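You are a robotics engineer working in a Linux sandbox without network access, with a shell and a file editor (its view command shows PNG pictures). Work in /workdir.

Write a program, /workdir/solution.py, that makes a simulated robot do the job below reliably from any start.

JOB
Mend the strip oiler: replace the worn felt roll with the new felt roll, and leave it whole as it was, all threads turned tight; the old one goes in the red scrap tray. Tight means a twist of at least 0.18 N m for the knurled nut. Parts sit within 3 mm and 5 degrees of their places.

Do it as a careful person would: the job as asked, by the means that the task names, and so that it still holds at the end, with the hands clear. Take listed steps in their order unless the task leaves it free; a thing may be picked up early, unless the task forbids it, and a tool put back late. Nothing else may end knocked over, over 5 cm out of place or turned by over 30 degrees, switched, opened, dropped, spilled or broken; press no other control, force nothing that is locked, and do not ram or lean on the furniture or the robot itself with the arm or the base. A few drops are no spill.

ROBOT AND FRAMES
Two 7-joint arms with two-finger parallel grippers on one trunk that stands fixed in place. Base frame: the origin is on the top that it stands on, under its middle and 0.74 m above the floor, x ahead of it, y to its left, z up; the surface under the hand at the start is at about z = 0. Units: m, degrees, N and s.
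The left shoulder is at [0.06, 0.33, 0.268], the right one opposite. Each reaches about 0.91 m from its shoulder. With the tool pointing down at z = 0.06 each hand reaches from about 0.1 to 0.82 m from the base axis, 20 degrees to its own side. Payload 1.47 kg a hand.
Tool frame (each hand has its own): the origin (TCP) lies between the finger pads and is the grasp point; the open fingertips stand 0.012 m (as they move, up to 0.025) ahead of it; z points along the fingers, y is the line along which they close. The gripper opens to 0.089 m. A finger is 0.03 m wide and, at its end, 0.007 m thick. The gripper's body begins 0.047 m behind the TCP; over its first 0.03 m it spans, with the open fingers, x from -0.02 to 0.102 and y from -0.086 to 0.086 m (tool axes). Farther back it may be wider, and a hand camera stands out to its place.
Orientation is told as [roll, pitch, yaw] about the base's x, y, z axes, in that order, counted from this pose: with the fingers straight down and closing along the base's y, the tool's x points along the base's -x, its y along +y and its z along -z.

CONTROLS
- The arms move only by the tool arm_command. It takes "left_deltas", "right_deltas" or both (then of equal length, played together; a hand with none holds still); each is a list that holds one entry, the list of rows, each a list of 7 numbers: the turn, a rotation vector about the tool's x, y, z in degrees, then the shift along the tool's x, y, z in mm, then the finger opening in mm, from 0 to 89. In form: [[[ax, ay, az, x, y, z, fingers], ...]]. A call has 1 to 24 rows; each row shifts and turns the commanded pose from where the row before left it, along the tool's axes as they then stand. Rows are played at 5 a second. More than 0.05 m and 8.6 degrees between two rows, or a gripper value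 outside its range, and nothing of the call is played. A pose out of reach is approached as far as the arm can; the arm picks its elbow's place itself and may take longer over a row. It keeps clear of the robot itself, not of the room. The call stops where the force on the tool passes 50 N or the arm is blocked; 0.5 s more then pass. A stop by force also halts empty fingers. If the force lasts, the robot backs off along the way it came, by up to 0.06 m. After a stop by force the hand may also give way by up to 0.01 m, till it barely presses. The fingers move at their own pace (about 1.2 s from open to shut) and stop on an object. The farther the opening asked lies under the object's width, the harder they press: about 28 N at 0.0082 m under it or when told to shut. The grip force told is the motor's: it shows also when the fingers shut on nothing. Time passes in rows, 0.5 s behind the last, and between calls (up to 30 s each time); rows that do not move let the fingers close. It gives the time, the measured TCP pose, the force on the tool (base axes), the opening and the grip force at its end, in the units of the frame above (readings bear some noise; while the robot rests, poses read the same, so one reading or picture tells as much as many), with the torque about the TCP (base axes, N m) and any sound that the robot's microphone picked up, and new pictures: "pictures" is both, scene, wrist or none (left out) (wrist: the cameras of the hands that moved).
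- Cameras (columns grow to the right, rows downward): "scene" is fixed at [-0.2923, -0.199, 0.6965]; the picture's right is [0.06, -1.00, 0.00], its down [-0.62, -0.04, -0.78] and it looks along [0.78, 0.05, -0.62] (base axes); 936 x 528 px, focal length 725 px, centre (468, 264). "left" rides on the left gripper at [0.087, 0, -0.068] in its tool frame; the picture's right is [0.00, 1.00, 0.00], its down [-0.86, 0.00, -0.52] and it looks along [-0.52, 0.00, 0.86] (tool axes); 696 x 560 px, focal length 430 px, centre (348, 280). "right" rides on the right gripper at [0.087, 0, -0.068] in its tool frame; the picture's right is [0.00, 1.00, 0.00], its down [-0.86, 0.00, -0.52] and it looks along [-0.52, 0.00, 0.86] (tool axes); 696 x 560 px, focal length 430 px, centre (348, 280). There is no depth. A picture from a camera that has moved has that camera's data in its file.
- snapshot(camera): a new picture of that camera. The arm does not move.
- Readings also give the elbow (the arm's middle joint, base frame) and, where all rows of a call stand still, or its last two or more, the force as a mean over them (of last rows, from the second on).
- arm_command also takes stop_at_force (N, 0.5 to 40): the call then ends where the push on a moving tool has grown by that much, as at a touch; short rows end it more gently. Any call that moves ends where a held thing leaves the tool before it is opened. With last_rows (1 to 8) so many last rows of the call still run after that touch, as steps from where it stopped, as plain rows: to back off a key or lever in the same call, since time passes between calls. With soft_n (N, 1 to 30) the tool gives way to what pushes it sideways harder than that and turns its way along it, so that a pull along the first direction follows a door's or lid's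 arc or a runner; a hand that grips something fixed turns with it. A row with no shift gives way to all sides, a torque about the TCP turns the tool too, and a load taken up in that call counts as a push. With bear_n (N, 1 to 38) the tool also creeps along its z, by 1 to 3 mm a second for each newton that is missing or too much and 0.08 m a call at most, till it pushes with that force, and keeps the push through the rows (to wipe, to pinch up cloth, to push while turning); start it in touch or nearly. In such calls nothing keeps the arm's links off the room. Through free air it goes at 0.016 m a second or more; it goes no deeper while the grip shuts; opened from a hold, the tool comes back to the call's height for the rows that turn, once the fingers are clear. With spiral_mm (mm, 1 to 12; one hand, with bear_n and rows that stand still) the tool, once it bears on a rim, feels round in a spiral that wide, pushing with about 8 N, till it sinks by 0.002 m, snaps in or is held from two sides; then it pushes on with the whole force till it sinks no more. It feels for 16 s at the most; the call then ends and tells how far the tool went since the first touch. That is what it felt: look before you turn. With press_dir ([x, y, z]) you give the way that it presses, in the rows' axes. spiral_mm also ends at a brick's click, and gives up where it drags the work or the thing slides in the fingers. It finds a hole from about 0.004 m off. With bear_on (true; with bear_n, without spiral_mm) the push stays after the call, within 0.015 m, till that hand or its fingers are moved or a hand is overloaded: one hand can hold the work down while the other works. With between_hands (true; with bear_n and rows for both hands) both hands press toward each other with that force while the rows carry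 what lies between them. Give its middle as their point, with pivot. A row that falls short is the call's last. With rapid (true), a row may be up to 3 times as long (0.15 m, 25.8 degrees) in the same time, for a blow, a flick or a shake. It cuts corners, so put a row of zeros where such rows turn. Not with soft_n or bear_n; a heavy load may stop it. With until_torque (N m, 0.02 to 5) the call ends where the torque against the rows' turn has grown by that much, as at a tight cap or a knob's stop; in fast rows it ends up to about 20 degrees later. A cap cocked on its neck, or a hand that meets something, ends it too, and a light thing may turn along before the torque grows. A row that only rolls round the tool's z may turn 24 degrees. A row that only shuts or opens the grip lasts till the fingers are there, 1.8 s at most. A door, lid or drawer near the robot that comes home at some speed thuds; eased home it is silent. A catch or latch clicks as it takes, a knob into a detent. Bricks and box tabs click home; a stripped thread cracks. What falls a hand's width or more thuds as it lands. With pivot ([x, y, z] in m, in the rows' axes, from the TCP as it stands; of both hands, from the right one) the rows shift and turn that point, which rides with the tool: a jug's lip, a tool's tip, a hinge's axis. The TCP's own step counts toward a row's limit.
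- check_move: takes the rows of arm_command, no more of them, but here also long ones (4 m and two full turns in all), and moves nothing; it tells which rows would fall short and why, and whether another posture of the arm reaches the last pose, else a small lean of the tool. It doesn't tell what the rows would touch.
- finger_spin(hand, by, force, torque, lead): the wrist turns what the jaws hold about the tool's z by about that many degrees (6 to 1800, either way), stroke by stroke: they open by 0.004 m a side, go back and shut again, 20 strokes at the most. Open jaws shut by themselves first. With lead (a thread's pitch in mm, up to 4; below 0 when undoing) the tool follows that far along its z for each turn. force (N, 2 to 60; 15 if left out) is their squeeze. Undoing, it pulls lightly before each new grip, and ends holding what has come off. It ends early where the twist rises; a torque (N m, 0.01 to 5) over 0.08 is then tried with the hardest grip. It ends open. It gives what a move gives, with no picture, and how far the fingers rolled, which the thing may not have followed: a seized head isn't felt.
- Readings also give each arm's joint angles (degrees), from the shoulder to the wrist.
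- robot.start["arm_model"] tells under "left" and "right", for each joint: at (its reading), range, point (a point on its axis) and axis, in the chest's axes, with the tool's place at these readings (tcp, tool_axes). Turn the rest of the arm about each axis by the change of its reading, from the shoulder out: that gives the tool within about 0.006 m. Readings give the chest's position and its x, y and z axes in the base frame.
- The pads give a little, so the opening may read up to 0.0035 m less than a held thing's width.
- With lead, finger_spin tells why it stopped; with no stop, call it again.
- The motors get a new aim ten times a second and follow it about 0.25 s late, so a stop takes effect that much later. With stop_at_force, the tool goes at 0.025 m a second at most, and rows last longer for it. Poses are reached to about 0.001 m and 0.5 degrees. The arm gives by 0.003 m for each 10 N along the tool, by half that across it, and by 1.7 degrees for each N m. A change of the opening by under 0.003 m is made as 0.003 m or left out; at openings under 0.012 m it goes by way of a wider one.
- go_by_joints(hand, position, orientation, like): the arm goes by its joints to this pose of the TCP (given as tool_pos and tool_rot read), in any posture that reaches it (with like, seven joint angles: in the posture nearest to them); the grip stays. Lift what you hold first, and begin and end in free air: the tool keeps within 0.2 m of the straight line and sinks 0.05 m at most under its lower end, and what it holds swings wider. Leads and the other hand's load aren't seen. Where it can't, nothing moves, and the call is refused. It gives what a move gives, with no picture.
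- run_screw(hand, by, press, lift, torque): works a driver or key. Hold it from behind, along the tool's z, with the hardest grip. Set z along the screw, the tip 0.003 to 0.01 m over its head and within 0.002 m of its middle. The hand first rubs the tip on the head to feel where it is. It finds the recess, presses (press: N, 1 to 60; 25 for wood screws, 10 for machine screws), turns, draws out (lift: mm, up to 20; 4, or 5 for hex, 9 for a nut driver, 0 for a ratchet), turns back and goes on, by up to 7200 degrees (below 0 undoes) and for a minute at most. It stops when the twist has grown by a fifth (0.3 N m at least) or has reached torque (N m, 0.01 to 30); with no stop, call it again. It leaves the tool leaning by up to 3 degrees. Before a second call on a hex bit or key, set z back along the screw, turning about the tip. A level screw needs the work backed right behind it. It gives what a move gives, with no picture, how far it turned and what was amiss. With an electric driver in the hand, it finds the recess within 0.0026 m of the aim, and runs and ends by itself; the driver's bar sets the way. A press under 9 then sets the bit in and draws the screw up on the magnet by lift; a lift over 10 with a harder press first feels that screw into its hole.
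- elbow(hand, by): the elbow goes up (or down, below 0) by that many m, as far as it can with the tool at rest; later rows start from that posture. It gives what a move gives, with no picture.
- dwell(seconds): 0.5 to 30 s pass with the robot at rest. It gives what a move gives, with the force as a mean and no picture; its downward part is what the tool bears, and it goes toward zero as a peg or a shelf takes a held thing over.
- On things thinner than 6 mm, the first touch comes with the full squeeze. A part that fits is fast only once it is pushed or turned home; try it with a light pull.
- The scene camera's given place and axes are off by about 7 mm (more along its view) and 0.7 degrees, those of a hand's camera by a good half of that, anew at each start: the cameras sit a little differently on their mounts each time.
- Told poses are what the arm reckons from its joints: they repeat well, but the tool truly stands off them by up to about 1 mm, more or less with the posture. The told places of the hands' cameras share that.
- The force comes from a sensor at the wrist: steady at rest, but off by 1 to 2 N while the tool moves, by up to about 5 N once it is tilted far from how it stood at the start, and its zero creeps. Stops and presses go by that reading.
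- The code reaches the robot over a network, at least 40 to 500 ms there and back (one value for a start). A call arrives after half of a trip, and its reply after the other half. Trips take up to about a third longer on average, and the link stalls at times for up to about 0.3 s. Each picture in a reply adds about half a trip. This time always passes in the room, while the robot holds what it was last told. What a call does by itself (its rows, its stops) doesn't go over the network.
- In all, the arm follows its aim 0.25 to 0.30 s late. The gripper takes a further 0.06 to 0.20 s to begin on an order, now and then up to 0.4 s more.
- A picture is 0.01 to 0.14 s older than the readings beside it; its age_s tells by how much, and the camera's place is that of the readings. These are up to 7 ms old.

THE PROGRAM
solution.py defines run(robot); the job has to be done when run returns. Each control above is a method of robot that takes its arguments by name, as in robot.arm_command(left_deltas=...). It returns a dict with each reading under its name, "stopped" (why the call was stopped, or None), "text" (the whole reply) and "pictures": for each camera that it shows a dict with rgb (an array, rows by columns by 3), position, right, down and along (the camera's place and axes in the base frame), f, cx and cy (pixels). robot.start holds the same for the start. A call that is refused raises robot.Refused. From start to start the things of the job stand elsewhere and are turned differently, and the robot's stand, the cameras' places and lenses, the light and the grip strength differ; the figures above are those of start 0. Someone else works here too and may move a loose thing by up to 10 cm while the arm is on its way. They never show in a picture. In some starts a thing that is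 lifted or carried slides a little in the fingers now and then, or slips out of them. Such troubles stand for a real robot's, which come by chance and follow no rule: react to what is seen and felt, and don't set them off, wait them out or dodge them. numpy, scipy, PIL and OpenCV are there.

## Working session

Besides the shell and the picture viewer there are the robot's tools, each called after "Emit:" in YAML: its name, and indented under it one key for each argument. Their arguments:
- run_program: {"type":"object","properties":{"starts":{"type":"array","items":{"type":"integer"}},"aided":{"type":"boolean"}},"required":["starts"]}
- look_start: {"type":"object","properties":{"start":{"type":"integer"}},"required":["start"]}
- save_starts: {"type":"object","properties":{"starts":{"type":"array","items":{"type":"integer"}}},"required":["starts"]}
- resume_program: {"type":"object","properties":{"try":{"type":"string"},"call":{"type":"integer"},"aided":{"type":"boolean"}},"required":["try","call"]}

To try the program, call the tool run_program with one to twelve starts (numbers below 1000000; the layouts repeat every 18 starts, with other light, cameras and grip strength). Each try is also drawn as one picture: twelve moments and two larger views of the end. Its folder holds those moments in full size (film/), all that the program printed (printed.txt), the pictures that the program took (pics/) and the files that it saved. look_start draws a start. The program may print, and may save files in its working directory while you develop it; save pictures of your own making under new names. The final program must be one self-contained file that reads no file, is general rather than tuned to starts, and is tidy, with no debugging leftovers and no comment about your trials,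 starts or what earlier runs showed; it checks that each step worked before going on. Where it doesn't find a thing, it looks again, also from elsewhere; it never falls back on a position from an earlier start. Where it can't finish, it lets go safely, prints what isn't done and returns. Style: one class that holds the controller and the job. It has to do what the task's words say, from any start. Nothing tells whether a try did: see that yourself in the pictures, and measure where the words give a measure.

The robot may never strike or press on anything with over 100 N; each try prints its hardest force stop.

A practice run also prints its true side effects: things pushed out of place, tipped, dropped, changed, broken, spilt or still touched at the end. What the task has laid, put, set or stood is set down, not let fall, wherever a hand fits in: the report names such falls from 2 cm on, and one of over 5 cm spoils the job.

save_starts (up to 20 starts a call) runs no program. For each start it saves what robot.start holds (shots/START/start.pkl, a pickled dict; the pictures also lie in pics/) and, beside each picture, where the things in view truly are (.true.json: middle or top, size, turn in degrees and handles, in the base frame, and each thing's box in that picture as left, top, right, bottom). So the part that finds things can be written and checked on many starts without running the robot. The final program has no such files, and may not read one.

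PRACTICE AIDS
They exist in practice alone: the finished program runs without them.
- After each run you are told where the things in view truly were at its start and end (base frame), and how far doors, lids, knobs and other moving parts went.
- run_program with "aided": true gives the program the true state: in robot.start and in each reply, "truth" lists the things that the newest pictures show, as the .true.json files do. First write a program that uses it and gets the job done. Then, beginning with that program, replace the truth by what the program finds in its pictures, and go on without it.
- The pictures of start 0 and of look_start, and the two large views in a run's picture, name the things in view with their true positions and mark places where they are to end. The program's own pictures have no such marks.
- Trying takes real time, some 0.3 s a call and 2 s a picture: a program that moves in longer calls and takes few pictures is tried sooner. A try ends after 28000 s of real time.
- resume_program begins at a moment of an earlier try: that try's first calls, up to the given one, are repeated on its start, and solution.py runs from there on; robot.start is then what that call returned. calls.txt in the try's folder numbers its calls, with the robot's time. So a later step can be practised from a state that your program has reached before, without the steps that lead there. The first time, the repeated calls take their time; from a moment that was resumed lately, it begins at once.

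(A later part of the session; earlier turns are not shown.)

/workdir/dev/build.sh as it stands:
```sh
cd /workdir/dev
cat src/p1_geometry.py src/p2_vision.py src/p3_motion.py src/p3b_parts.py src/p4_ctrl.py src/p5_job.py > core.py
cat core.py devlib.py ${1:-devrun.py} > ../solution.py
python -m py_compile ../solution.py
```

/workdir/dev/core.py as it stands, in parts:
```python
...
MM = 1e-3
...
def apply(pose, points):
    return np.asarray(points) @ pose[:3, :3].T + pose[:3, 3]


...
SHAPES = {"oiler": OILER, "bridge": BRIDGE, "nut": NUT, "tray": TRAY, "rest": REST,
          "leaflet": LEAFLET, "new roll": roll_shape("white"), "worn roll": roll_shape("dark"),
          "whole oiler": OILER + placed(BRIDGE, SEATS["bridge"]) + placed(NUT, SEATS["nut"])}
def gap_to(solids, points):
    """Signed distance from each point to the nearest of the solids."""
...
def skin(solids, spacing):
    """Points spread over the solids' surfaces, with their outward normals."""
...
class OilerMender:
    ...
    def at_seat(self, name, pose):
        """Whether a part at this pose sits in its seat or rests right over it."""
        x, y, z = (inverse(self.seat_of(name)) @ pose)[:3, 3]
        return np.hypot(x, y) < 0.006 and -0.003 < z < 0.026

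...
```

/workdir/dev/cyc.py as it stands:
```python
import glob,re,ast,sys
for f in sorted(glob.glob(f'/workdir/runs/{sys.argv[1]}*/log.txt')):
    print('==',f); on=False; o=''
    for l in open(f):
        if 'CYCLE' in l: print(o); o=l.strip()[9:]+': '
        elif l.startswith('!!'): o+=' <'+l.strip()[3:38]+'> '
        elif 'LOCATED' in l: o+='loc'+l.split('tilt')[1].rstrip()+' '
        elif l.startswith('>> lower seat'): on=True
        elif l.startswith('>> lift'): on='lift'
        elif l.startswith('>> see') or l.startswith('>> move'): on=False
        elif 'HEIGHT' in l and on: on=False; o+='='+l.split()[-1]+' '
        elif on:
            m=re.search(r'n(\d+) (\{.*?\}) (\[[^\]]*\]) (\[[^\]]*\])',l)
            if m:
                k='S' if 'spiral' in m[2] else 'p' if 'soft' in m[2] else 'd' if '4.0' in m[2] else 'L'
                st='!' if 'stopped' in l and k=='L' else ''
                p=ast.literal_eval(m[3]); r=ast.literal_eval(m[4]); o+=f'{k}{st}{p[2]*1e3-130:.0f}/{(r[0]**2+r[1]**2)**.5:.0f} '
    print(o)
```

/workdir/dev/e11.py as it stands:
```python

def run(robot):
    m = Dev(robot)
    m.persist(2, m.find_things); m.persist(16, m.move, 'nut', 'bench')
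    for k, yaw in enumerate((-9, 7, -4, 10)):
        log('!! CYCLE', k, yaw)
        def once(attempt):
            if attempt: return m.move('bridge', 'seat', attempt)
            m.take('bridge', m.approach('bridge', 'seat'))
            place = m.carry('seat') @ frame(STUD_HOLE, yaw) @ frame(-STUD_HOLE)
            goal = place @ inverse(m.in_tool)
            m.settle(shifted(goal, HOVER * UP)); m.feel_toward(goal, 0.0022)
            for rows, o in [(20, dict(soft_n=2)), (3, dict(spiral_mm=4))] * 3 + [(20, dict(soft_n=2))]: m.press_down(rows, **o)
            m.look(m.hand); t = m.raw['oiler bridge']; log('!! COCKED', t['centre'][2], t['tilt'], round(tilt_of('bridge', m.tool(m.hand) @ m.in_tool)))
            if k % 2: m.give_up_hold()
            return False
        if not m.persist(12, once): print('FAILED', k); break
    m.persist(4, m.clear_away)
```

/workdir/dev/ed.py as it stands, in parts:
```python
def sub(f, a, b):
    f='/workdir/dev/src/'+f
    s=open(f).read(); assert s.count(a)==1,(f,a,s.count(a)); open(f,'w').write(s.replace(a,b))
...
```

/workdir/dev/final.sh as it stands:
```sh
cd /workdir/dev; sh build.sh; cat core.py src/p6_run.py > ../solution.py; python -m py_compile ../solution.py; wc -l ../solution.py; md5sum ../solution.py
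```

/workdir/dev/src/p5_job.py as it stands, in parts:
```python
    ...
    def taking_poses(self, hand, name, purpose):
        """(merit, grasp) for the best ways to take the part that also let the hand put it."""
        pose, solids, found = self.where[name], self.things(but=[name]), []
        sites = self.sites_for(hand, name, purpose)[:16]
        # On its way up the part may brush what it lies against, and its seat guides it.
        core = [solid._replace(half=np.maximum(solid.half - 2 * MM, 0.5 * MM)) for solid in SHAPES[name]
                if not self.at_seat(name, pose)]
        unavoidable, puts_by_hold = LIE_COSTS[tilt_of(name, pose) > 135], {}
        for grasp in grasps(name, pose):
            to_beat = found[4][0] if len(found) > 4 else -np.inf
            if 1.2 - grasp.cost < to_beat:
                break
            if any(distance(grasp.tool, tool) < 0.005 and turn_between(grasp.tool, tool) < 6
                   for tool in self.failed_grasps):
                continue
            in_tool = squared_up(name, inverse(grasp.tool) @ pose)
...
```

```bash
cd /workdir/dev; cat src/p2_vision.py; cat src/p6_run.py; cat sum.sh
```

```text
# ---------------------------------------------------------------------------------------------
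# Pictures
# ---------------------------------------------------------------------------------------------

# told: the camera's pose as the robot gives it; pose: the same, corrected for its mount.
View = namedtuple("View", "hand told pose focal centre colour paints robot")
Fit = namedtuple("Fit", "pose support count")
NO_FIT = Fit(None, 0.0, 0)
OUTLINED = ("warm", "red", "brown", "white", "paper", "green", "dark")

# How far a fit may shift (m) and turn (degrees) a thing along and about x, y and z.
STANDING = (0.02, 0.02, 0, 0, 0, 15)
FREE = (0.02, 0.02, 0.02, 15, 15, 15)
SHIFTING = (0.02, 0.02, 0, 0, 0, 0)
FIXED = (0, 0, 0, 0, 0, 0)


def ramp(values, zero, one):
    return np.clip((values - zero) / (one - zero), 0, 1)


def bench_colour(rgb):
    """The commonest grey-green of the picture, which serves as its white balance."""
    pixels = cv2.resize(rgb, None, fx=1 / 8, fy=1 / 8, interpolation=cv2.INTER_AREA).reshape(-1, 3) + 1.0
    pixels = pixels[(pixels[:, 1] > 30) & (pixels[:, 1] < 185)]
    red, green, blue = np.log(pixels).T
    tint, warmth = green - (red + blue) / 2, red - blue
    counts, tints, warmths = np.histogram2d(tint, warmth, (30, 40), ((0.01, 0.31), (-0.3, 0.5)))
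    counts = cv2.GaussianBlur(counts, (0, 0), 1.2)
    # Paper under a green cast is told from the bench by the still greener bench beside it.
    merit = counts[:16] - 3 * counts[9:25]
    i, j = np.unravel_index(merit.argmax(), merit.shape)
    near = (np.abs(tint - tints[i] - 0.005) < 0.025) & (np.abs(warmth - warmths[j] - 0.01) < 0.06)
    return np.median(pixels[near], axis=0) if near.sum() > 20 else np.array([86.0, 90.0, 79.0])


def paints_of(colour):
    """For each kind of surface, how much each pixel looks like it (0 to 1)."""
    red, light, blue = np.moveaxis(np.log(cv2.GaussianBlur(colour, (0, 0), 0.9) + 0.03), -1, 0)
    red, blue = red - light, blue - light
    plain = ramp(red, 0.04, 0.08) * ramp(blue, -0.20, -0.11)
    white = np.maximum(plain * ramp(red, 0.30, 0.22) * ramp(light, -0.35, -0.05),
                       ramp(light, 0.5, 0.65) * ramp(blue, -0.2, -0.11))
    warm = ramp(blue, -0.32, -0.50) * ramp(red, 0.0, 0.08) * ramp(red + blue, 0.45, 0.2)
    glaring_brass = ramp(light, 0.45, 0.6) * ramp(blue, -0.08, -0.16)
    return {"warm": np.maximum(warm, glaring_brass),
            "red": ramp(red, 0.50, 0.72) * ramp(red + blue, 0.25, 0.5),
            "brown": ramp(red, 0.18, 0.26) * ramp(red, 0.55, 0.45) * ramp(blue, -0.1, -0.18)
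            * ramp(blue, -0.58, -0.44),
            "white": white,
            "paper": cv2.morphologyEx(cv2.blur(white, (5, 5)), cv2.MORPH_CLOSE, np.ones((61, 61), np.uint8)),
            "dark": plain * ramp(red, 0.55, 0.42) * ramp(light, 0.3, 0.1),
            "green": ramp(red, -0.08, -0.17),
            "bench": ramp(np.hypot(red, blue), 0.10, 0.06) * ramp(light, -1.1, -0.8) * ramp(light, 0.65, 0.5)}


def make_view(hand, picture, mount, robot):
    told = np.eye(4)
    axes = np.column_stack([picture[axis] for axis in ("right", "down", "along")])
    told[:3, :3] = Rotation.from_matrix(axes).as_matrix()
    told[:3, 3] = picture["position"]
    colour = (picture["rgb"] / bench_colour(picture["rgb"])).astype(np.float32)
    return View(hand, told, told @ mount, picture["f"], np.array([picture["cx"], picture["cy"]]) - 0.5,
                colour, paints_of(colour), robot)


def project(view, points):
    local = apply(inverse(view.pose), points)
    return view.centre + view.focal * local[..., :2] / np.maximum(local[..., 2:], 1e-3)


def pixel_rays(view, pixels):
    """A point on each pixel's line of sight, at unit depth."""
    return apply(view.pose, np.column_stack([(pixels - view.centre) / view.focal, np.ones(len(pixels))]))


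def sample(image, pixels):
    pixels = np.clip(pixels, -100, 3000).astype(np.float32)
    return cv2.remap(image, pixels[..., 0], pixels[..., 1], cv2.INTER_LINEAR)


def uncovered(view, solids):
    """The part of the picture (1) that neither the robot nor the solids cover."""
    mask = np.ones(view.colour.shape[:2], np.uint8)
    for solid in [*view.robot, *solids]:
        points = skin([solid], max(solid.half.max() / 3, 0.01))[0]
        points = points[apply(inverse(view.pose), points)[:, 2] > 0.02]
        if len(points) > 2:
            cv2.fillConvexPoly(mask, cv2.convexHull(project(view, points).round().astype(np.int32)), 0)
    return cv2.erode(mask, np.ones((5, 5), np.uint8)).astype(np.float32)


def nearness_map(view, solids):
    """For each pixel, one over the depth at which it shows a solid; 0 where it shows none."""
    height, width = view.colour.shape[:2]
    pixels = np.stack(np.meshgrid(np.arange(1.5, width, 4), np.arange(1.5, height, 4)), -1)
    rays = pixel_rays(view, pixels.reshape(-1, 2))
    depth = np.min([ray_entry(solid, view.pose[:3, 3], rays) for solid in solids], axis=0)
    nearness = 1 / np.maximum(depth, 0.01).reshape(pixels.shape[:2]).astype(np.float32)
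    return cv2.resize(nearness, (width, height), interpolation=cv2.INTER_NEAREST)


def grid(area, cell):
    xs, ys = (np.arange(low, high, cell) for low, high in area)
    return np.stack([*np.meshgrid(xs, ys), np.zeros((len(ys), len(xs)))], -1)


def paint_at(views, masks, paint, points):
    """What each view shows of a paint at the points; nan where it doesn't show them."""
    layers = []
    for view, mask in zip(views, masks):
        pixels = project(view, points)
        layers.append(np.where(sample(mask, pixels) > 0.9, sample(view.paints[paint], pixels), np.nan))
    return np.ma.masked_invalid(layers)


def likely_poses(shape, lie, views, masks, area, cell, count):
    """Poses, best first, at which the shape's level cuts (paint, height) agree with the views.

    The shape keeps its lie on the bench, and is shifted over the area and turned about the vertical.
    """
    rest, cuts = lie
    solids = placed(shape, rest)
    cells = grid(area, cell)
    size = max(np.linalg.norm(solid.pose[:2, 3]) + np.linalg.norm(solid.half) for solid in solids)
    rim = max(2 * cell, 0.15 * size)
    radius = int((size + 2 * rim) / cell) + 1
    patch = grid([(-radius * cell, (radius + 0.5) * cell)] * 2, cell)
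    maps, kernels = [], []
    for paint, height in cuts:
        shown = paint_at(views, masks, paint, cells + height * UP)
        agreed = (shown.mean(0) + shown.min(0)) / 2 * (1 - 0.6 / np.maximum(shown.count(0), 1))
        maps.append(agreed.filled(0).astype(np.float32))
        gap = gap_to([solid for solid in solids if solid.paint == paint], patch + height * UP)
        inside = (gap < cell / 2).astype(np.uint8)
        away = cv2.distanceTransform(1 - inside, cv2.DIST_L2, 3) * cell
        around = (away > rim) & (away < 2 * rim)
        kernels.append(np.float32(inside / max(inside.sum(), 1) - 0.7 * around / max(around.sum(), 1)))
    yaws = np.arange(0, 360, 10)
    scores = np.ones((len(yaws), *cells.shape[:2]), np.float32)
    for score, yaw in zip(scores, yaws):
        turn = cv2.getRotationMatrix2D((radius, radius), -float(yaw), 1)
        for shown, kernel in zip(maps, kernels):
            match = cv2.filter2D(shown, -1, cv2.warpAffine(kernel, turn, kernel.shape),
                                 borderType=cv2.BORDER_CONSTANT)
            score *= np.maximum(match, 0.01) ** (1 / len(cuts))
    found = []
    for _ in range(count):
        k, i, j = np.unravel_index(scores.argmax(), scores.shape)
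        if scores[k, i, j] < 0.08:
            break
        found.append((float(scores[k, i, j]), frame(cells[i, j], yaws[k]) @ rest))
        alike = np.abs((yaws - yaws[k] + 180) % 360 - 180) < 25
        near = np.linalg.norm(cells - cells[i, j], axis=-1) < 0.4 * size
        scores[alike[:, None, None] & near] = -1
    return found


def tumbled_poses(shape, views, others, area, count):
    """Poses in any lie and at any height, best first, at which the views show the shape's paint."""
    paint, dice = shape[0].paint, np.random.default_rng(0)
    alike = [solid for solid in others if solid.paint in (paint, "paper", "trim")]
    maps = [np.minimum(view.paints[paint] - 0.5, 0.5 * uncovered(view, alike)) for view in views]
    screens = [nearness_map(view, others + view.robot) for view in views]

    def agreement(points):
        """The paint speaks for a point and its lack against it, unless the point would be hidden."""
        total = 0.0
        for view, shown, screen in zip(views, maps, screens):
            pixels, depth = project(view, points), (points - view.pose[:3, 3]) @ view.pose[:3, 2]
            total = total + sample(shown, pixels) * (sample(screen, pixels) * depth < 1)
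        return total

    layers = np.stack([grid(area, 0.005) + height * UP for height in np.arange(0.005, 0.14, 0.005)])
    filled = np.stack([cv2.blur(agreement(layer), (5, 5)) for layer in layers])
    places = layers.reshape(-1, 3)[np.argsort(-filled.ravel())[:400:10]]
    turns = Rotation.from_quat(dice.normal(size=(len(places), 4))).as_matrix()
    points, each = dice.choice(skin(shape, 0.004)[0], 120), np.arange(len(places))
    for spread in np.geomspace(1, 0.04, 16):
        steps = spread * dice.normal(size=(len(places), 30, 6)) * np.linspace(0, 1, 30)[:, None]
        spins = Rotation.from_rotvec(steps[..., 3:].reshape(-1, 3)).as_matrix().reshape(-1, 30, 3, 3)
        turns, places = spins @ turns[:, None], places[:, None] + 0.02 * steps[..., :3]
        moved = points @ np.swapaxes(turns, -1, -2) + places[:, :, None]
        scores = agreement(moved.reshape(-1, *points.shape)).mean(1).reshape(-1, 30)
        turns, places = turns[each, scores.argmax(1)], places[each, scores.argmax(1)]
    best = np.argsort(-scores.max(1))[:count]
    return [nudge(places[k], Rotation.from_matrix(turns[k]).as_rotvec()) for k in best]


def outline_matches(view, shape, pose, others, reach):
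    """Pair points of the thing's outline with the edges within reach pixels of them.

    Gives the points (in the thing's axes), the edges' pixels and normals, and how many points
    should be in sight.
    """
    eye, solids = view.pose[:3, 3], placed(shape, pose)
    spacing = max(5 * np.linalg.norm(pose[:3, 3] - eye) / view.focal, 0.0015)
    parts = [(index, *outline(solid, eye, spacing)) for index, solid in enumerate(solids)
             if solid.paint in OUTLINED]
    owner = np.concatenate([np.full(len(points), index) for index, points, _ in parts])
    points, ways = (np.vstack([part[k] for part in parts]) for k in (1, 2))
    outward = unit(np.cross(points - eye, ways))
    centres = np.array([solid.pose[:3, 3] for solid in solids])[owner]
    outward *= np.sign(((points - centres) * outward).sum(1))[:, None]
    pixels = project(view, points)
    normals = unit(project(view, points + MM * outward) - pixels)
    size = np.array(view.colour.shape[1::-1])
    keep = np.all((pixels > 8) & (pixels < size - 8), axis=1)
    keep &= apply(inverse(view.pose), points)[:, 2] > 0.03
    owner, points, pixels, normals = owner[keep], points[keep], pixels[keep], normals[keep]
    if len(points):
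        # An edge shows only where the thing's paint lies inside it and something else behind it.
        scene = [*solids, *others, *view.robot]
        paints = np.array([solid.paint for solid in scene])
        depth = apply(inverse(view.pose), points)[:, 2]
        inner, outer = (np.array([ray_entry(solid, eye, rays) for solid in scene])
                        for rays in (pixel_rays(view, pixels + side * 3 * normals) for side in (-1, 1)))
        behind = np.isinf(outer.min(0)) | ((paints[outer.argmin(0)] != paints[owner])
                                           & (outer.min(0) > depth - 0.006))
        keep = (inner.argmin(0) == owner) & np.isfinite(inner.min(0)) & behind
        owner, points, pixels, normals = owner[keep], points[keep], pixels[keep], normals[keep]
    if not len(points):
        return points, pixels, normals, 0

    steps = np.arange(-reach - 4, reach + 4.01, 0.5)
    lines = pixels[:, None] + steps[:, None] * normals[:, None]
    likeness = np.zeros(lines.shape[:2], np.float32)
    for paint in set(paints[owner]):
        likeness[paints[owner] == paint] = sample(view.paints[paint], lines[paints[owner] == paint])
    likeness = cv2.blur(likeness, (3, 1))
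    drop = likeness[:, 3:-13] - likeness[:, 13:-3]
    aside = 0.8 * normals[:, None, ::-1] * [1, -1]
    colours = sum(sample(view.colour, lines + side * aside) for side in (-1, 0, 1))
    slope = np.linalg.norm(colours[:, 10:-6] - colours[:, 6:-10], axis=-1)
    slope /= slope.max(1, keepdims=True) + 1e-6
    best = (drop * (0.5 + 0.5 * slope) * (1 - 0.3 * (steps[8:-8] / reach) ** 2)).argmax(1)
    rows = np.arange(len(best))[:, None]
    window = colours[rows, best[:, None] + np.arange(3, 14)]
    change = window[:, -1] - window[:, 0]
    weight = np.maximum((np.diff(window, axis=1) * change[:, None]).sum(-1), 0) ** 2
    offset = steps[best + 8] + (weight * np.arange(-2.25, 2.3, 0.5)).sum(1) / (weight.sum(1) + 1e-9)
    found = drop[rows[:, 0], best] > 0.3
    return (apply(inverse(pose), points[found]), (pixels + offset[:, None] * normals)[found],
            normals[found], len(points))


def fit(shape, pose, views, others, freedom=STANDING, reaches=(14, 7, 3), axes=np.eye(3), with_mount=False):
    """Move the thing until its outline lies on the pictures' edges.

    The freedom counts along the given axes. With with_mount, the mount of the camera that took
    the views is fitted too and given as well.
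    """
    scale = np.array([*freedom[:3], *np.radians(freedom[3:]), *[0.005] * 3, *[0.01] * 3])
    loose = scale * np.repeat([1, with_mount], 6) > 0
    guess, first_mount = np.zeros(loose.sum()), inverse(views[0].told) @ views[0].pose

    def unpack(values):
        full = np.zeros(12)
        full[loose] = values * scale[loose]
        mount = first_mount @ nudge(full[6:9], full[9:])
        moved = [view._replace(pose=view.told @ mount) for view in views] if with_mount else views
        own = pose[:3, :3].T @ axes
        return pose @ nudge(own @ full[:3], own @ full[3:6]), moved, mount

    def misses(values):
        thing, moved, _ = unpack(values)
        return np.concatenate([((project(view, apply(thing, points)) - pixels) * normals).sum(1)
                               for view, (points, pixels, normals, _) in zip(moved, matches)])

    def costs(values, usual):
        miss = misses(values) / usual
        return np.concatenate([usual * np.sign(miss) * np.sqrt(np.log1p(miss ** 2)), values])

    for reach in reaches:
        thing, moved, _ = unpack(guess)
        matches = [outline_matches(view, shape, thing, others, reach) for view in moved]
        if sum(len(match[0]) for match in matches) < 8:
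            return (NO_FIT, first_mount) if with_mount else NO_FIT
        guess = least_squares(costs, guess, args=(reach / 5,), max_nfev=12).x
    thing, _, mount = unpack(guess)
    count = sum(match[3] for match in matches)
    result = Fit(thing, float((np.abs(misses(guess)) < reaches[-1] / 2).sum() / count), count)
    return (result, mount) if with_mount else result


def run(robot):
    OilerMender(robot).mend()
for d in $(ls -d /workdir/runs/$1_start* | sort -V); do echo "== $(basename $d) $(grep -c ' view ' $d/log.txt) views: $(tail -1 $d/printed.txt | cut -c1-40)"; grep -E "^!!|>> press_down|>> survey|TWIST|SLID|HEIGHT.*False|NOT|>> calibrate" $d/log.txt | tail -n +3 | cut -c1-100 | sed 's/^ *//' | paste -sd'|' | cut -c1-900; done
```

```bash
cd /workdir/dev; python3 - <<'E'
from ed import *
sub('p5_job.py','''        # On its way up the part may brush what it lies against, and its seat guides it.
        core = [solid._replace(half=np.maximum(solid.half - 2 * MM, 0.5 * MM)) for solid in SHAPES[name]
                if not self.at_seat(name, pose)]
''','''        # On its way up the part may brush what it lies against; its seat, or a stud through it, guides it.
        core = [solid._replace(half=np.maximum(solid.half - 2 * MM, 0.5 * MM)) for solid in SHAPES[name]]
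        core = [solid for solid in core if not self.at_seat(name, pose)
                and gap_to(solids, apply(pose, skin([solid], 0.004)[0])).min() > 0]
''')
E
sh build.sh e11.py; ls /workdir/runs | tail -5
```

```text
034_start9
035_start113
036_start2
036_start23
036_start7
```

Emit:
run_program:
  starts: [23,2,7]
  aided: true

```text
start 23: the program ran to its end; ended at 834 s after 302 calls; force stops 0; side effects: none; picture: runs/037_start23/film.png
truly, at the start (base frame, m): new felt roll middle [0.235, 0.011, 0.018], turned -98.0 degrees; oiler bridge middle [0.351, -0.175, 0.114], turned -41.0 degrees; knurled nut middle [0.389, -0.207, 0.108], turned -41.0 degrees; worn felt roll middle [0.351, -0.175, 0.069], turned -41.0 degrees; scrap top [0.392, -0.408, 0.004], turned -53.0 degrees; leaflet middle [0.491, 0.011, 0.133], turned -42.0 degrees; red scrap tray middle [0.392, -0.408, 0.015], turned -53.0 degrees
truly, at the end (base frame, m): new felt roll middle [0.235, 0.011, 0.018], turned -98.0 degrees; oiler bridge middle [0.351, -0.175, 0.114], turned -40.0 degrees; knurled nut middle [0.491, -0.295, 0.008], turned 139.0 degrees; worn felt roll middle [0.351, -0.175, 0.069], turned -41.0 degrees; scrap top [0.392, -0.408, 0.004], turned -53.0 degrees; red scrap tray middle [0.392, -0.408, 0.015], turned -53.0 degrees
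Trouble: the bridge is stuck.

start 2: the program ran to its end; ended at 911 s after 296 calls; force stops 0; side effects: none; picture: runs/037_start2/film.png
truly, at the start (base frame, m): new felt roll middle [0.494, 0.131, 0.018], turned -116.0 degrees; oiler bridge middle [0.52, 0.051, 0.114], turned -168.0 degrees; knurled nut middle [0.471, 0.041, 0.108], turned -168.0 degrees; worn felt roll middle [0.52, 0.051, 0.069], turned -168.0 degrees; scrap top [0.297, 0.009, 0.004], turned -173.0 degrees; leaflet middle [0.621, -0.143, 0.133], turned -168.0 degrees; red scrap tray middle [0.297, 0.009, 0.015], turned -173.0 degrees
truly, at the end (base frame, m): new felt roll middle [0.494, 0.131, 0.018], turned -116.0 degrees; oiler bridge middle [0.52, 0.051, 0.114], turned -168.0 degrees; knurled nut middle [0.6, 0.211, 0.008], turned -149.0 degrees; worn felt roll middle [0.52, 0.051, 0.069], turned -168.0 degrees; scrap top [0.297, 0.009, 0.004], turned -173.0 degrees
Trouble: the bridge is stuck.

start 7: the program ran to its end; ended at 960 s after 295 calls; force stops 0; side effects: none; picture: runs/037_start7/film.png
truly, at the start (base frame, m): new felt roll middle [0.338, -0.008, 0.018], turned 23.0 degrees; oiler bridge middle [0.393, -0.134, 0.114], turned -33.0 degrees; knurled nut middle [0.435, -0.161, 0.108], turned -33.0 degrees; worn felt roll middle [0.393, -0.134, 0.069], turned -33.0 degrees; scrap top [0.581, -0.327, 0.004], turned -14.0 degrees; leaflet middle [0.542, 0.061, 0.133], turned -33.0 degrees; red scrap tray middle [0.581, -0.327, 0.015], turned -14.0 degrees; roll rest middle [0.198, -0.032, 0.017], turned -33.0 degrees
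truly, at the end (base frame, m): new felt roll middle [0.338, -0.008, 0.018], turned 23.0 degrees; oiler bridge middle [0.394, -0.134, 0.114], turned -33.0 degrees; knurled nut middle [0.354, -0.274, 0.008], turned 93.0 degrees; worn felt roll middle [0.393, -0.134, 0.069], turned -33.0 degrees; scrap top [0.581, -0.327, 0.004], turned -14.0 degrees
Trouble: the bridge is stuck.
```

```bash
cd /workdir/dev; python3 cyc.py 037
```

```text
== /workdir/runs/037_start2/log.txt
L58/0 
0 -9: L47/0  <COCKED 0.115 1 1> L10/0 L52/0 d7/3 =1.1 
1 7: L46/0  <COCKED 0.114 0 7> loc 0 0 L46/0 d1/0 =-0.1 
2 -4: L46/0  <COCKED 0.125 8 5> L12/1 L!12/0 L!13/0  <the bridge is stuck> L58/1 loc 7 7 L21/1 L66/1 d2/0 =0.6 
3 10: L47/0  <COCKED 0.114 1 2> loc 0 0 L46/0 d1/1 =0.0 
== /workdir/runs/037_start23/log.txt
L56/1 
0 -9: L47/0  <COCKED 0.114 0 5> L5/0 L49/1 d2/4 =1.6 
1 7: L47/0  <COCKED 0.114 1 6> loc 0 0 L45/0 d1/0 =0.2 
2 -4: L45/0  <COCKED 0.126 7 5> L!13/5 L!14/6  <the bridge is stuck> L58/6 loc 6 7 L20/0 L65/0 d3/2 =1.0 
3 10: L45/0  <COCKED 0.114 0 1> loc 0 0 L47/0 d2/0 =0.0 
== /workdir/runs/037_start7/log.txt
L57/0 
0 -9: L46/0  <COCKED 0.114 0 3> L3/0 L47/0 d24/3 p0/3 =0.6 
1 7: L46/0  <COCKED 0.114 0 4> loc 0 0 L46/0 d1/0 =0.2 
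2 -4: L46/0  <COCKED 0.125 8 4> L12/1 L!12/1 L!12/0  <the bridge is stuck> L57/0 loc 7 7 L19/0 L65/0 d1/0 =0.5 
3 10: L46/0  <COCKED 0.114 0 7> loc 0 0 L47/0 d2/0 =0.1 
```

```bash
cd /workdir/dev; sh final.sh; cp -r src src_038; cp ../solution.py final_038.py; awk 'length>110' ../solution.py | wc -l; python3 -m pyflakes ../solution.py 2>&1 | head; grep -n "truth\|pickle\|open(" ../solution.py
```

```text
1656 ../solution.py
2d352cef6f0687cd63898d91bf7eb967  ../solution.py
0
python3.13: No module named pyflakes
```

Emit:
run_program:
  starts: [117,118,119,120,121,122,123,124,125]

```text
start 117: the program ran to its end; ended at 713 s after 253 calls; force stops 0; side effects: none; picture: runs/038_start117/film.png
truly, at the start (base frame, m): new felt roll middle [0.206, 0.055, 0.018], turned 90.0 degrees; oiler bridge middle [0.33, 0.05, 0.114], turned -143.0 degrees; knurled nut middle [0.29, 0.02, 0.108], turned -143.0 degrees; worn felt roll middle [0.33, 0.05, 0.069], turned -143.0 degrees; scrap top [0.111, -0.117, 0.004], turned -165.0 degrees; leaflet middle [0.54, -0.041, 0.133], turned -141.0 degrees; roll rest middle [0.494, 0.198, 0.017], turned -143.0 degrees; red scrap tray middle [0.111, -0.117, 0.015], turned -165.0 degrees
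truly, at the end (base frame, m): new felt roll middle [0.329, 0.049, 0.069], turned -143.0 degrees; oiler bridge middle [0.33, 0.05, 0.114], turned -143.0 degrees; knurled nut middle [0.29, 0.02, 0.108], turned -111.0 degrees; worn felt roll middle [0.111, -0.117, 0.022], turned 15.0 degrees; scrap top [0.111, -0.117, 0.004], turned -165.0 degrees
The oiler is mended; its nut bears 0.28 N m.

start 118: the program ran to its end; ended at 419 s after 152 calls; force stops 0; side effects: none; picture: runs/038_start118/film.png
truly, at the start (base frame, m): new felt roll middle [0.579, 0.092, 0.018], turned -86.0 degrees; oiler bridge middle [0.517, -0.008, 0.114], turned -175.0 degrees; knurled nut middle [0.467, -0.013, 0.108], turned -175.0 degrees; worn felt roll middle [0.517, -0.008, 0.069], turned -175.0 degrees; scrap top [0.234, 0.019, 0.004], turned -176.0 degrees; red scrap tray middle [0.234, 0.019, 0.015], turned -176.0 degrees; leaflet middle [0.616, -0.163, 0.133], turned -166.0 degrees
truly, at the end (base frame, m): new felt roll middle [0.619, 0.152, 0.018], turned 165.0 degrees; oiler bridge middle [0.277, -0.147, 0.024], turned -85.0 degrees; knurled nut middle [0.436, 0.133, 0.008], turned -179.0 degrees; worn felt roll middle [0.234, 0.02, 0.022], turned 4.0 degrees; scrap top [0.234, 0.019, 0.004], turned -176.0 degrees; roll rest middle [0.734, 0.032, 0.017], turned -175.0 degrees; leaflet middle [0.616, -0.163, 0.133], turned -166.0 degrees; red scrap tray middle [0.234, 0.019, 0.015], turned -176.0 degrees
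Trouble: the new roll seems to have moved.
Trouble: the right hand finds no way to stand aside.
Trouble: the right hand finds no way to stand aside.
Trouble: the right hand finds no way to stand aside.
Trouble: the right hand finds no way to stand aside.
Trouble: the right hand finds no way to stand aside.
Trouble: the right hand finds no way to stand aside.
Trouble: the right hand finds no way to stand aside.
Trouble: the right hand finds no way to stand aside.
Trouble: the right hand finds no way to stand aside.
Trouble: the right hand finds no way to stand aside.
Trouble: the right hand finds no way to stand aside.
Trouble: the right hand finds no way to stand aside.
Trouble: the right hand finds no way to stand aside.
Trouble: the right hand finds no way to stand aside.
Trouble: the right hand finds no way to stand aside.
Not done: fit the new roll; put the bridge back; screw the nut on tight.

start 119: the program ran to its end; ended at 808 s after 258 calls; force stops 0; side effects: none; picture: runs/038_start119/film.png
truly, at the start (base frame, m): new felt roll middle [0.216, -0.109, 0.018], turned 146.0 degrees; oiler bridge middle [0.359, -0.12, 0.114], turned -36.0 degrees; knurled nut middle [0.399, -0.15, 0.108], turned -36.0 degrees; worn felt roll middle [0.359, -0.12, 0.069], turned -36.0 degrees; scrap top [0.597, -0.232, 0.004], turned -20.0 degrees; leaflet middle [0.389, 0.061, 0.133], turned -32.0 degrees; red scrap tray middle [0.597, -0.232, 0.015], turned -20.0 degrees
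truly, at the end (base frame, m): new felt roll middle [0.359, -0.12, 0.069], turned -37.0 degrees; oiler bridge middle [0.359, -0.12, 0.114], turned -36.0 degrees; knurled nut middle [0.399, -0.15, 0.108], turned 85.0 degrees; worn felt roll middle [0.597, -0.234, 0.022], turned -110.0 degrees
The oiler is mended; its nut bears 0.26 N m.

start 120: the program ran to its end; ended at 856 s after 313 calls; force stops 0; side effects: none; picture: runs/038_start120/film.png
truly, at the start (base frame, m): new felt roll middle [0.174, 0.101, 0.018], turned -53.0 degrees; oiler bridge middle [0.303, -0.136, 0.114], turned -53.0 degrees; knurled nut middle [0.333, -0.176, 0.108], turned -53.0 degrees; worn felt roll middle [0.303, -0.136, 0.069], turned -53.0 degrees; scrap top [0.359, -0.392, 0.004], turned -26.0 degrees; leaflet middle [0.51, -0.065, 0.133], turned -57.0 degrees; red scrap tray middle [0.359, -0.392, 0.015], turned -26.0 degrees; roll rest middle [0.154, 0.027, 0.017], turned -53.0 degrees
truly, at the end (base frame, m): new felt roll middle [0.302, -0.136, 0.069], turned 127.0 degrees; oiler bridge middle [0.302, -0.136, 0.114], turned -53.0 degrees; knurled nut middle [0.333, -0.176, 0.108], turned -128.0 degrees; worn felt roll middle [0.36, -0.393, 0.022], turned -26.0 degrees; scrap top [0.36, -0.392, 0.004], turned -26.0 degrees; red scrap tray middle [0.36, -0.392, 0.015], turned -26.0 degrees
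Trouble: the bridge seems to have moved.
The oiler is mended; its nut bears 0.28 N m.

start 121: the program ran to its end; ended at 808 s after 267 calls; force stops 0; side effects: none; picture: runs/038_start121/film.png
truly, at the start (base frame, m): new felt roll middle [0.215, 0.122, 0.018], turned 69.0 degrees; oiler bridge middle [0.315, -0.076, 0.114], turned -43.0 degrees; knurled nut middle [0.352, -0.11, 0.108], turned -43.0 degrees; worn felt roll middle [0.315, -0.076, 0.069], turned -43.0 degrees; scrap top [0.346, -0.272, 0.004], turned -66.0 degrees; leaflet middle [0.49, 0.009, 0.133], turned -48.0 degrees; red scrap tray middle [0.346, -0.272, 0.015], turned -66.0 degrees; roll rest middle [0.14, 0.059, 0.017], turned -43.0 degrees
truly, at the end (base frame, m): new felt roll middle [0.315, -0.076, 0.069], turned 137.0 degrees; oiler bridge middle [0.315, -0.076, 0.114], turned -43.0 degrees; knurled nut middle [0.352, -0.11, 0.108], turned 8.0 degrees; worn felt roll middle [0.346, -0.273, 0.022], turned 114.0 degrees; scrap top [0.346, -0.272, 0.004], turned -66.0 degrees
The oiler is mended; its nut bears 0.28 N m.

start 122: the program ran to its end; ended at 1292 s after 522 calls; force stops 0; side effects: none; picture: runs/038_start122/film.png
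truly, at the start (base frame, m): new felt roll middle [0.194, -0.146, 0.018], turned 122.0 degrees; oiler bridge middle [0.34, -0.092, 0.114], turned -58.0 degrees; knurled nut middle [0.367, -0.134, 0.108], turned -58.0 degrees; worn felt roll middle [0.34, -0.092, 0.069], turned -58.0 degrees; scrap top [0.416, -0.286, 0.004], turned -61.0 degrees; red scrap tray middle [0.416, -0.286, 0.015], turned -61.0 degrees; leaflet middle [0.527, -0.05, 0.133], turned -53.0 degrees; roll rest middle [0.205, 0.083, 0.017], turned -58.0 degrees
truly, at the end (base frame, m): new felt roll middle [0.341, -0.093, 0.069], turned 122.0 degrees; oiler bridge middle [0.341, -0.092, 0.114], turned -58.0 degrees; knurled nut middle [0.367, -0.134, 0.108], turned 72.0 degrees; worn felt roll middle [0.417, -0.285, 0.022], turned -61.0 degrees; scrap top [0.416, -0.286, 0.004], turned -61.0 degrees; red scrap tray middle [0.416, -0.286, 0.015], turned -61.0 degrees
Trouble: the nut slipped out of the fingers.
Trouble: the nut slipped out of the fingers.
Trouble: the bridge slipped out of the fingers.
Trouble: the nut slipped out of the fingers.
Trouble: the nut slipped out of the fingers.
Trouble: the nut slipped out of the fingers.
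The oiler is mended; its nut bears 0.29 N m.

start 123: the program ran to its end; ended at 769 s after 244 calls; force stops 0; side effects: none; picture: runs/038_start123/film.png
truly, at the start (base frame, m): new felt roll middle [0.612, 0.018, 0.018], turned -166.0 degrees; oiler bridge middle [0.521, 0.078, 0.114], turned -167.0 degrees; knurled nut middle [0.472, 0.067, 0.108], turned -167.0 degrees; worn felt roll middle [0.521, 0.078, 0.069], turned -167.0 degrees; scrap top [0.331, 0.159, 0.004], turned 163.0 degrees; red scrap tray middle [0.331, 0.159, 0.015], turned 163.0 degrees; leaflet middle [0.565, -0.124, 0.133], turned -166.0 degrees; roll rest middle [0.73, 0.148, 0.017], turned -167.0 degrees
truly, at the end (base frame, m): new felt roll middle [0.521, 0.078, 0.069], turned 13.0 degrees; oiler bridge middle [0.521, 0.078, 0.114], turned -167.0 degrees; knurled nut middle [0.472, 0.067, 0.108], turned -136.0 degrees; worn felt roll middle [0.332, 0.159, 0.022], turned 163.0 degrees; scrap top [0.331, 0.159, 0.004], turned 163.0 degrees
The oiler is mended; its nut bears 0.26 N m.

start 124: the program ran to its end; ended at 762 s after 263 calls; force stops 0; side effects: none; picture: runs/038_start124/film.png
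truly, at the start (base frame, m): new felt roll middle [0.206, -0.094, 0.018], turned 0.0 degrees; oiler bridge middle [0.325, -0.151, 0.114], turned -48.0 degrees; knurled nut middle [0.359, -0.188, 0.108], turned -48.0 degrees; worn felt roll middle [0.325, -0.151, 0.069], turned -48.0 degrees; scrap top [0.482, -0.395, 0.004], turned -68.0 degrees; leaflet middle [0.466, -0.052, 0.133], turned -47.0 degrees; roll rest middle [0.164, -0.001, 0.017], turned -48.0 degrees; red scrap tray middle [0.482, -0.395, 0.015], turned -68.0 degrees
truly, at the end (base frame, m): new felt roll middle [0.326, -0.151, 0.069], turned -49.0 degrees; oiler bridge middle [0.326, -0.151, 0.114], turned -48.0 degrees; knurled nut middle [0.359, -0.188, 0.108], turned 76.0 degrees; worn felt roll middle [0.48, -0.394, 0.022], turned 112.0 degrees; scrap top [0.482, -0.395, 0.004], turned -68.0 degrees; red scrap tray middle [0.482, -0.395, 0.015], turned -68.0 degrees
The oiler is mended; its nut bears 0.27 N m.

start 125: the program ran to its end; ended at 788 s after 251 calls; force stops 0; side effects: none; picture: runs/038_start125/film.png
truly, at the start (base frame, m): new felt roll middle [0.453, -0.096, 0.018], turned 169.0 degrees; oiler bridge middle [0.373, -0.179, 0.114], turned -49.0 degrees; knurled nut middle [0.406, -0.216, 0.108], turned -49.0 degrees; worn felt roll middle [0.373, -0.179, 0.069], turned -49.0 degrees; scrap top [0.375, -0.393, 0.004], turned -16.0 degrees; leaflet middle [0.576, -0.046, 0.133], turned -47.0 degrees; red scrap tray middle [0.375, -0.393, 0.015], turned -16.0 degrees
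truly, at the end (base frame, m): new felt roll middle [0.373, -0.178, 0.069], turned -49.0 degrees; oiler bridge middle [0.372, -0.178, 0.114], turned -49.0 degrees; knurled nut middle [0.406, -0.216, 0.108], turned -62.0 degrees; worn felt roll middle [0.374, -0.393, 0.022], turned -136.0 degrees; scrap top [0.376, -0.393, 0.004], turned -16.0 degrees; red scrap tray middle [0.376, -0.393, 0.015], turned -16.0 degrees
The oiler is mended; its nut bears 0.28 N m.
```

View /workdir/runs/038_start118/film.png

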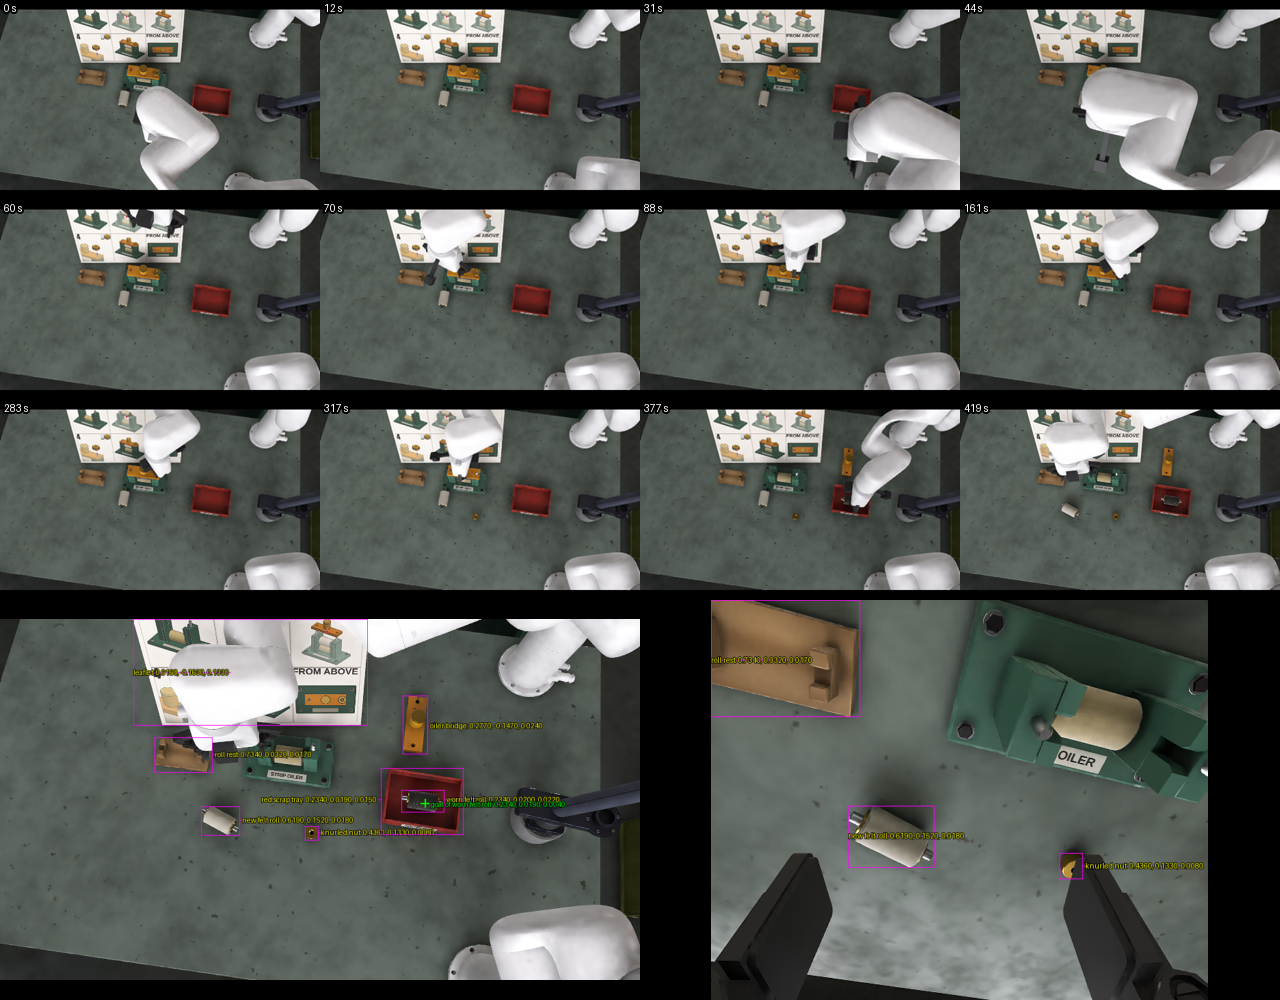

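```bash
cd /workdir/runs/038_start118; ls . pics | head -80; tail -45 calls.txt | cut -c1-220
```

```text
.:
calls.txt
film
film.png
pics
printed.txt
solution.py

pics:
000_left.json
000_left.png
000_right.json
000_right.png
000_scene.json
000_scene.png
009_right.json
009_right.png
017_right.json
017_right.png
022_right.json
022_right.png
029_left.json
029_left.png
038_left.json
038_left.png
042_left.json
042_left.png
051_right.json
051_right.png
056_right.json
056_right.png
062_right.json
062_right.png
066_right.json
066_right.png
088_right.json
088_right.png
094_right.json
094_right.png
100_right.json
100_right.png
111_right.json
111_right.png
116_right.json
116_right.png
122_right.json
122_right.png
140_right.json
140_right.png
147_right.json
147_right.png
148_right.json
148_right.png
153_right.json
153_right.png
158_right.json
158_right.png
165_right.json
165_right.png
171_right.json
171_right.png
176_right.json
176_right.png
108 349.1 s arm_command
109 352.7 s arm_command
110 354.1 s arm_command
111 356.5 s arm_command
112 357.2 s check_move
113 358.4 s arm_command
114 361.4 s arm_command
115 364.4 s arm_command
116 365.4 s arm_command
117 366.8 s arm_command
118 366.8 s snapshot
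119 367.8 s arm_command
120 368.6 s arm_command
121 373.9 s arm_command
122 374.9 s arm_command
123 377.3 s arm_command
124 377.4 s snapshot
125 377.5 s snapshot
126 377.8 s check_move
127 379.2 s arm_command
128 382.2 s arm_command
129 383.8 s arm_command
130 383.9 s snapshot
131 384.1 s check_move
132 387.1 s arm_command
133 390.1 s arm_command
134 392.2 s arm_command
135 392.3 s snapshot
136 395.3 s arm_command
137 395.4 s check_move
138 398.4 s arm_command
139 401.4 s arm_command
140 402.8 s arm_command
141 402.9 s snapshot
142 405.4 s arm_command
143 405.5 s check_move
144 406.5 s arm_command
145 408.7 s arm_command
146 410.1 s arm_command
147 410.2 s snapshot
148 410.4 s check_move
149 413.4 s arm_command
150 416.4 s arm_command
151 418.6 s arm_command
152 418.7 s snapshot
```

```bash
cd /workdir/dev; cat /workdir/runs/038_start118/pics/176_right.json; cat t11.py; cat base.py off.py util.py | head -120
```

```text
{"position": [0.6233, -0.0361, 0.243], "right": [-0.9445, -0.3288, -0.0016], "down": [-0.2821, 0.8078, 0.5176], "along": [-0.1688, 0.4893, -0.8557], "f": 430.2, "cx": 348.0, "cy": 280.0, "age_s": 0.037}# offline grasp planning on true layouts
exec(open('st.py').read())
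for i in map(int,sys.argv[1:]):
    r=R(); r.start=pickle.load(open(f'/workdir/shots/{i}/start.pkl','rb'))
    m=OilerMender(r); V,T=load(i); m.wide_views=V[:6]
    m.where=dict(T); m.seated={'nut','bridge','worn roll'}; m.hand=m.hands_for(apply(T['oiler'],[0,0,.08]))[0]
    print('start',i,m.hand[0],end=': ')
    for name,purpose in (('nut','bench'),('bridge','bench'),('worn roll','tray'),('new roll','seat'),('bridge','seat'),('nut','seat')):
        t0=time.time(); o=[]; P={}
        for h in HANDS:
            F=P[h]=m.taking_poses(h,name,purpose)
            o.append(f'{h[0]}{F[0][0]:.2f}' if F else h[0]+'--')
        print(name[:3],*o,f'{time.time()-t0:.0f}s',end=' ')
        h=m.hand if P[m.hand] else OTHER[m.hand]
        it=squared_up(name,inverse(P[h][0][1].tool)@m.where.pop(name)); m.seated.discard(name)
        pl=m.putting_poses(h,name,it,purpose,m.sites_for(h,name,purpose))[0][1]; m.where[name]=pl
        if purpose=='seat': m.seated.add(name)
        print(pl[:2,3].round(2) if purpose=='bench' else '',end='| ')
    print()
import numpy as np, cv2, pickle, json
from scipy.spatial.transform import Rotation as Rot
R0=np.diag([-1.,1.,-1.])
def Rz(d): return Rot.from_euler('z',d,degrees=True).as_matrix()
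def Ry(d): return Rot.from_euler('y',d,degrees=True).as_matrix()
def Rx(d): return Rot.from_euler('x',d,degrees=True).as_matrix()
class X:
    def __init__(s,robot):
        s.r=robot; s.st=robot.start; s.open={h:min(89,robot.start[h+'_grip_width']*1000) for h in('left','right')}
        s.truth={}; s.up(robot.start)
    def up(s,r):
        if 'left_tool_pos' in r: s.st=r
        tr=r.get('truth') or []
        if isinstance(tr,dict): tr=tr.get('things',[])
        for t in tr: s.truth[t['name']]=t
        return r
    def pose(s,h):
        return np.array(s.st[h+'_tool_pos']), Rot.from_euler('xyz',s.st[h+'_tool_rot'],degrees=True).as_matrix()@R0
    def rows(s,p0,Ra,p1,Rb,o,step=.04,ast=8):
        rv=Rot.from_matrix(Ra.T@Rb).as_rotvec()
        n=int(max(1,np.ceil(np.linalg.norm(p1-p0)/step),np.ceil(np.degrees(np.linalg.norm(rv))/ast)))
        out=[];R=Ra
        for i in range(n):
            out.append([*map(float,np.degrees(rv)/n),*map(float,R.T@(p1-p0)/n*1000),float(o)])
            R=R@Rot.from_rotvec(rv/n).as_matrix()
        return out
    def go(s,h,p,R=None,o=None,step=.04,ast=8,**k):
        p0,Ra=s.pose(h); p=np.array(p,float)
        if R is None: R=Ra
        if o is not None: s.open[h]=o
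        rows=s.rows(p0,Ra,p,R,s.open[h],step,ast)
        while rows:
            kk=dict(k)
            if len(rows)>24: kk.pop('pictures',None)
            r=s.up(s.r.arm_command(**{h+'_deltas':[rows[:24]]},**kk)); rows=rows[24:]
            if r['stopped']: break
        p1,R1=s.pose(h)
        print('go',h,p.round(4),'err',((p1-p)*1000).round(1),np.degrees(Rot.from_matrix(R1@R.T).as_rotvec()).round(1),'F',r[h+'_ft_force'],'M',r[h+'_moment'],'w',r[h+'_grip_width'],r[h+'_finger_force'],'q',r[h+'_joint angles'],r['stopped'],'t',r['time_s'])
        return r
    def grip(s,h,o,**k):
        s.open[h]=o
        r=s.up(s.r.arm_command(**{h+'_deltas':[[[0,0,0,0,0,0,o]]]},**k))
        print('grip',o,r[h+'_tool_pos'],'w',r[h+'_grip_width'],r[h+'_finger_force'],'F',r[h+'_ft_force'],r[h+'_moment'],r['stopped'],r['time_s'])
        return r
    def look(s,h,tgt,yaw,dist,tilt=0,**k):
        R=Rz(yaw)@Ry(tilt)@R0
        cam=np.array(tgt)-R@np.array([-.5175,0,.8557])*dist
        return s.go(h,cam-R@np.array([.087,0,-.068]),R,pictures='wrist',**k)
    def spin(s,h,**k):
        r=s.up(s.r.finger_spin(hand=h,**k))
        print('SPIN',k,'|',' | '.join(l for l in r['text'].split('\n') if not l.startswith(('left' if h=='right' else 'right','chest'))))
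        print('   nut',s.truth.get('knurled nut'))
        s.open[h]=r[h+'_grip_width']*1000
        return r
def tip(w): return .012+np.sqrt(.055**2-(w/2-.009)**2)-.04204
import glob, pickle, time, sys
exec(open('src/p1_geometry.py').read()); exec(open('src/p2_vision.py').read())
def true_poses(t):
    P = {}
    for k, n in (('tray', 'red scrap tray'), ('rest', 'roll rest'), ('leaflet', 'leaflet')):
        if n in t: P[k] = frame((*t[n]['centre'][:2], 0), t[n]['yaw'])
    for k, n in (('new roll', 'new felt roll'), ('worn roll', 'worn felt roll'), ('nut', 'knurled nut')):
        if n in t: P[k] = frame(t[n]['centre'], t[n]['yaw'])
    if 'oiler bridge' in t:
        P['bridge'] = frame(np.array(t['oiler bridge']['centre']) - [0, 0, .019], t['oiler bridge']['yaw'])
        P['oiler'] = P['bridge'] @ inverse(SEATS['bridge'])
    return P
def loadview(f, mount=None):
    d = pickle.load(open(f, 'rb'))
    return make_view(d['hand'], d['picture'], d['mount'] if mount is None else mount, [Solid(*x) for x in d['robot']]), d
def folder(i): return f'/workdir/runs/{"009" if i < 9 else "010"}_start{i}'
def load(i):
    L = [loadview(f) for f in sorted(glob.glob(folder(i) + '/view*.pkl'))]
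    return [v for v, d in L], true_poses(L[-1][1]['truth'])
def err(p, t, sym=360):
    if p is None: return 'none'
    d = (p[:3, 3] - t[:3, 3]) * 1e3
    return f'{d[0]:5.1f},{d[1]:5.1f},{d[2]:5.1f} y{(yaw_of(p) - yaw_of(t) + sym / 2) % sym - sym / 2:5.1f}'
def draw(view, items, scale=1.0, matches=None):
    im = np.clip((view.colour * .35) ** .7 * 255, 0, 255).astype(np.uint8)[:, :, ::-1].copy()
    im = cv2.resize(im, None, fx=scale, fy=scale, interpolation=cv2.INTER_CUBIC if scale > 1 else cv2.INTER_AREA)
    for name, pose, col in items:
        if pose is None: continue
        sol = placed(SHAPES[name] if isinstance(name, str) else name, pose)
        eye = view.pose[:3, 3]
        for s in sol:
            p = outline(s, eye, .002)[0]
            p = p[in_sight(sol, eye, p, .004)]
            for u in (project(view, p) + .5) * scale - .5:
                if 0 <= u[0] < im.shape[1] - 1 and 0 <= u[1] < im.shape[0] - 1: im[int(round(u[1])), int(round(u[0]))] = col
    return im
def tile(ims, cols):
    ims = list(ims)
    H = max(i.shape[0] for i in ims); W = max(i.shape[1] for i in ims)
    ims = [cv2.copyMakeBorder(i, 0, H - i.shape[0], 0, W - i.shape[1], 0) for i in ims]
    while len(ims) % cols: ims.append(ims[0] * 0)
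    return np.vstack([np.hstack(ims[k:k + cols]) for k in range(0, len(ims), cols)])


def in_sight(solids, eye, points, slack=0.0):
    """Which points none of the solids hides from eye; slack is a share of the ray's length."""
    seen = np.ones(len(points), bool)
    for solid in solids:
        seen &= ray_entry(solid, eye, points) > 1 - slack
    return seen


import numpy as np, cv2, json, pickle
from scipy.spatial.transform import Rotation as Rot
def loadpic(path):
    j=json.load(open(path+'.json')); j['rgb']=cv2.imread(path+'.png')[:,:,::-1].copy()
    for k in('position','right','down','along'): j[k]=np.array(j[k])
    return j
def proj(c,P):
    d=np.asarray(P)-c['position']; z=d@c['along']
    return np.stack([c['cx']+c['f']*(d@c['right'])/z,c['cy']+c['f']*(d@c['down'])/z],-1)
def rect(c,O,U,V,ur,vr,pp=4,gamma=.6,grid=10):
    u=np.arange(ur[0],ur[1],1/pp);v=np.arange(vr[0],vr[1],1/pp)
    P=np.array(O)+u[None,:,None]*np.array(U)/1e3+v[:,None,None]*np.array(V)/1e3
    m=proj(c,P).astype(np.float32)-.5
```

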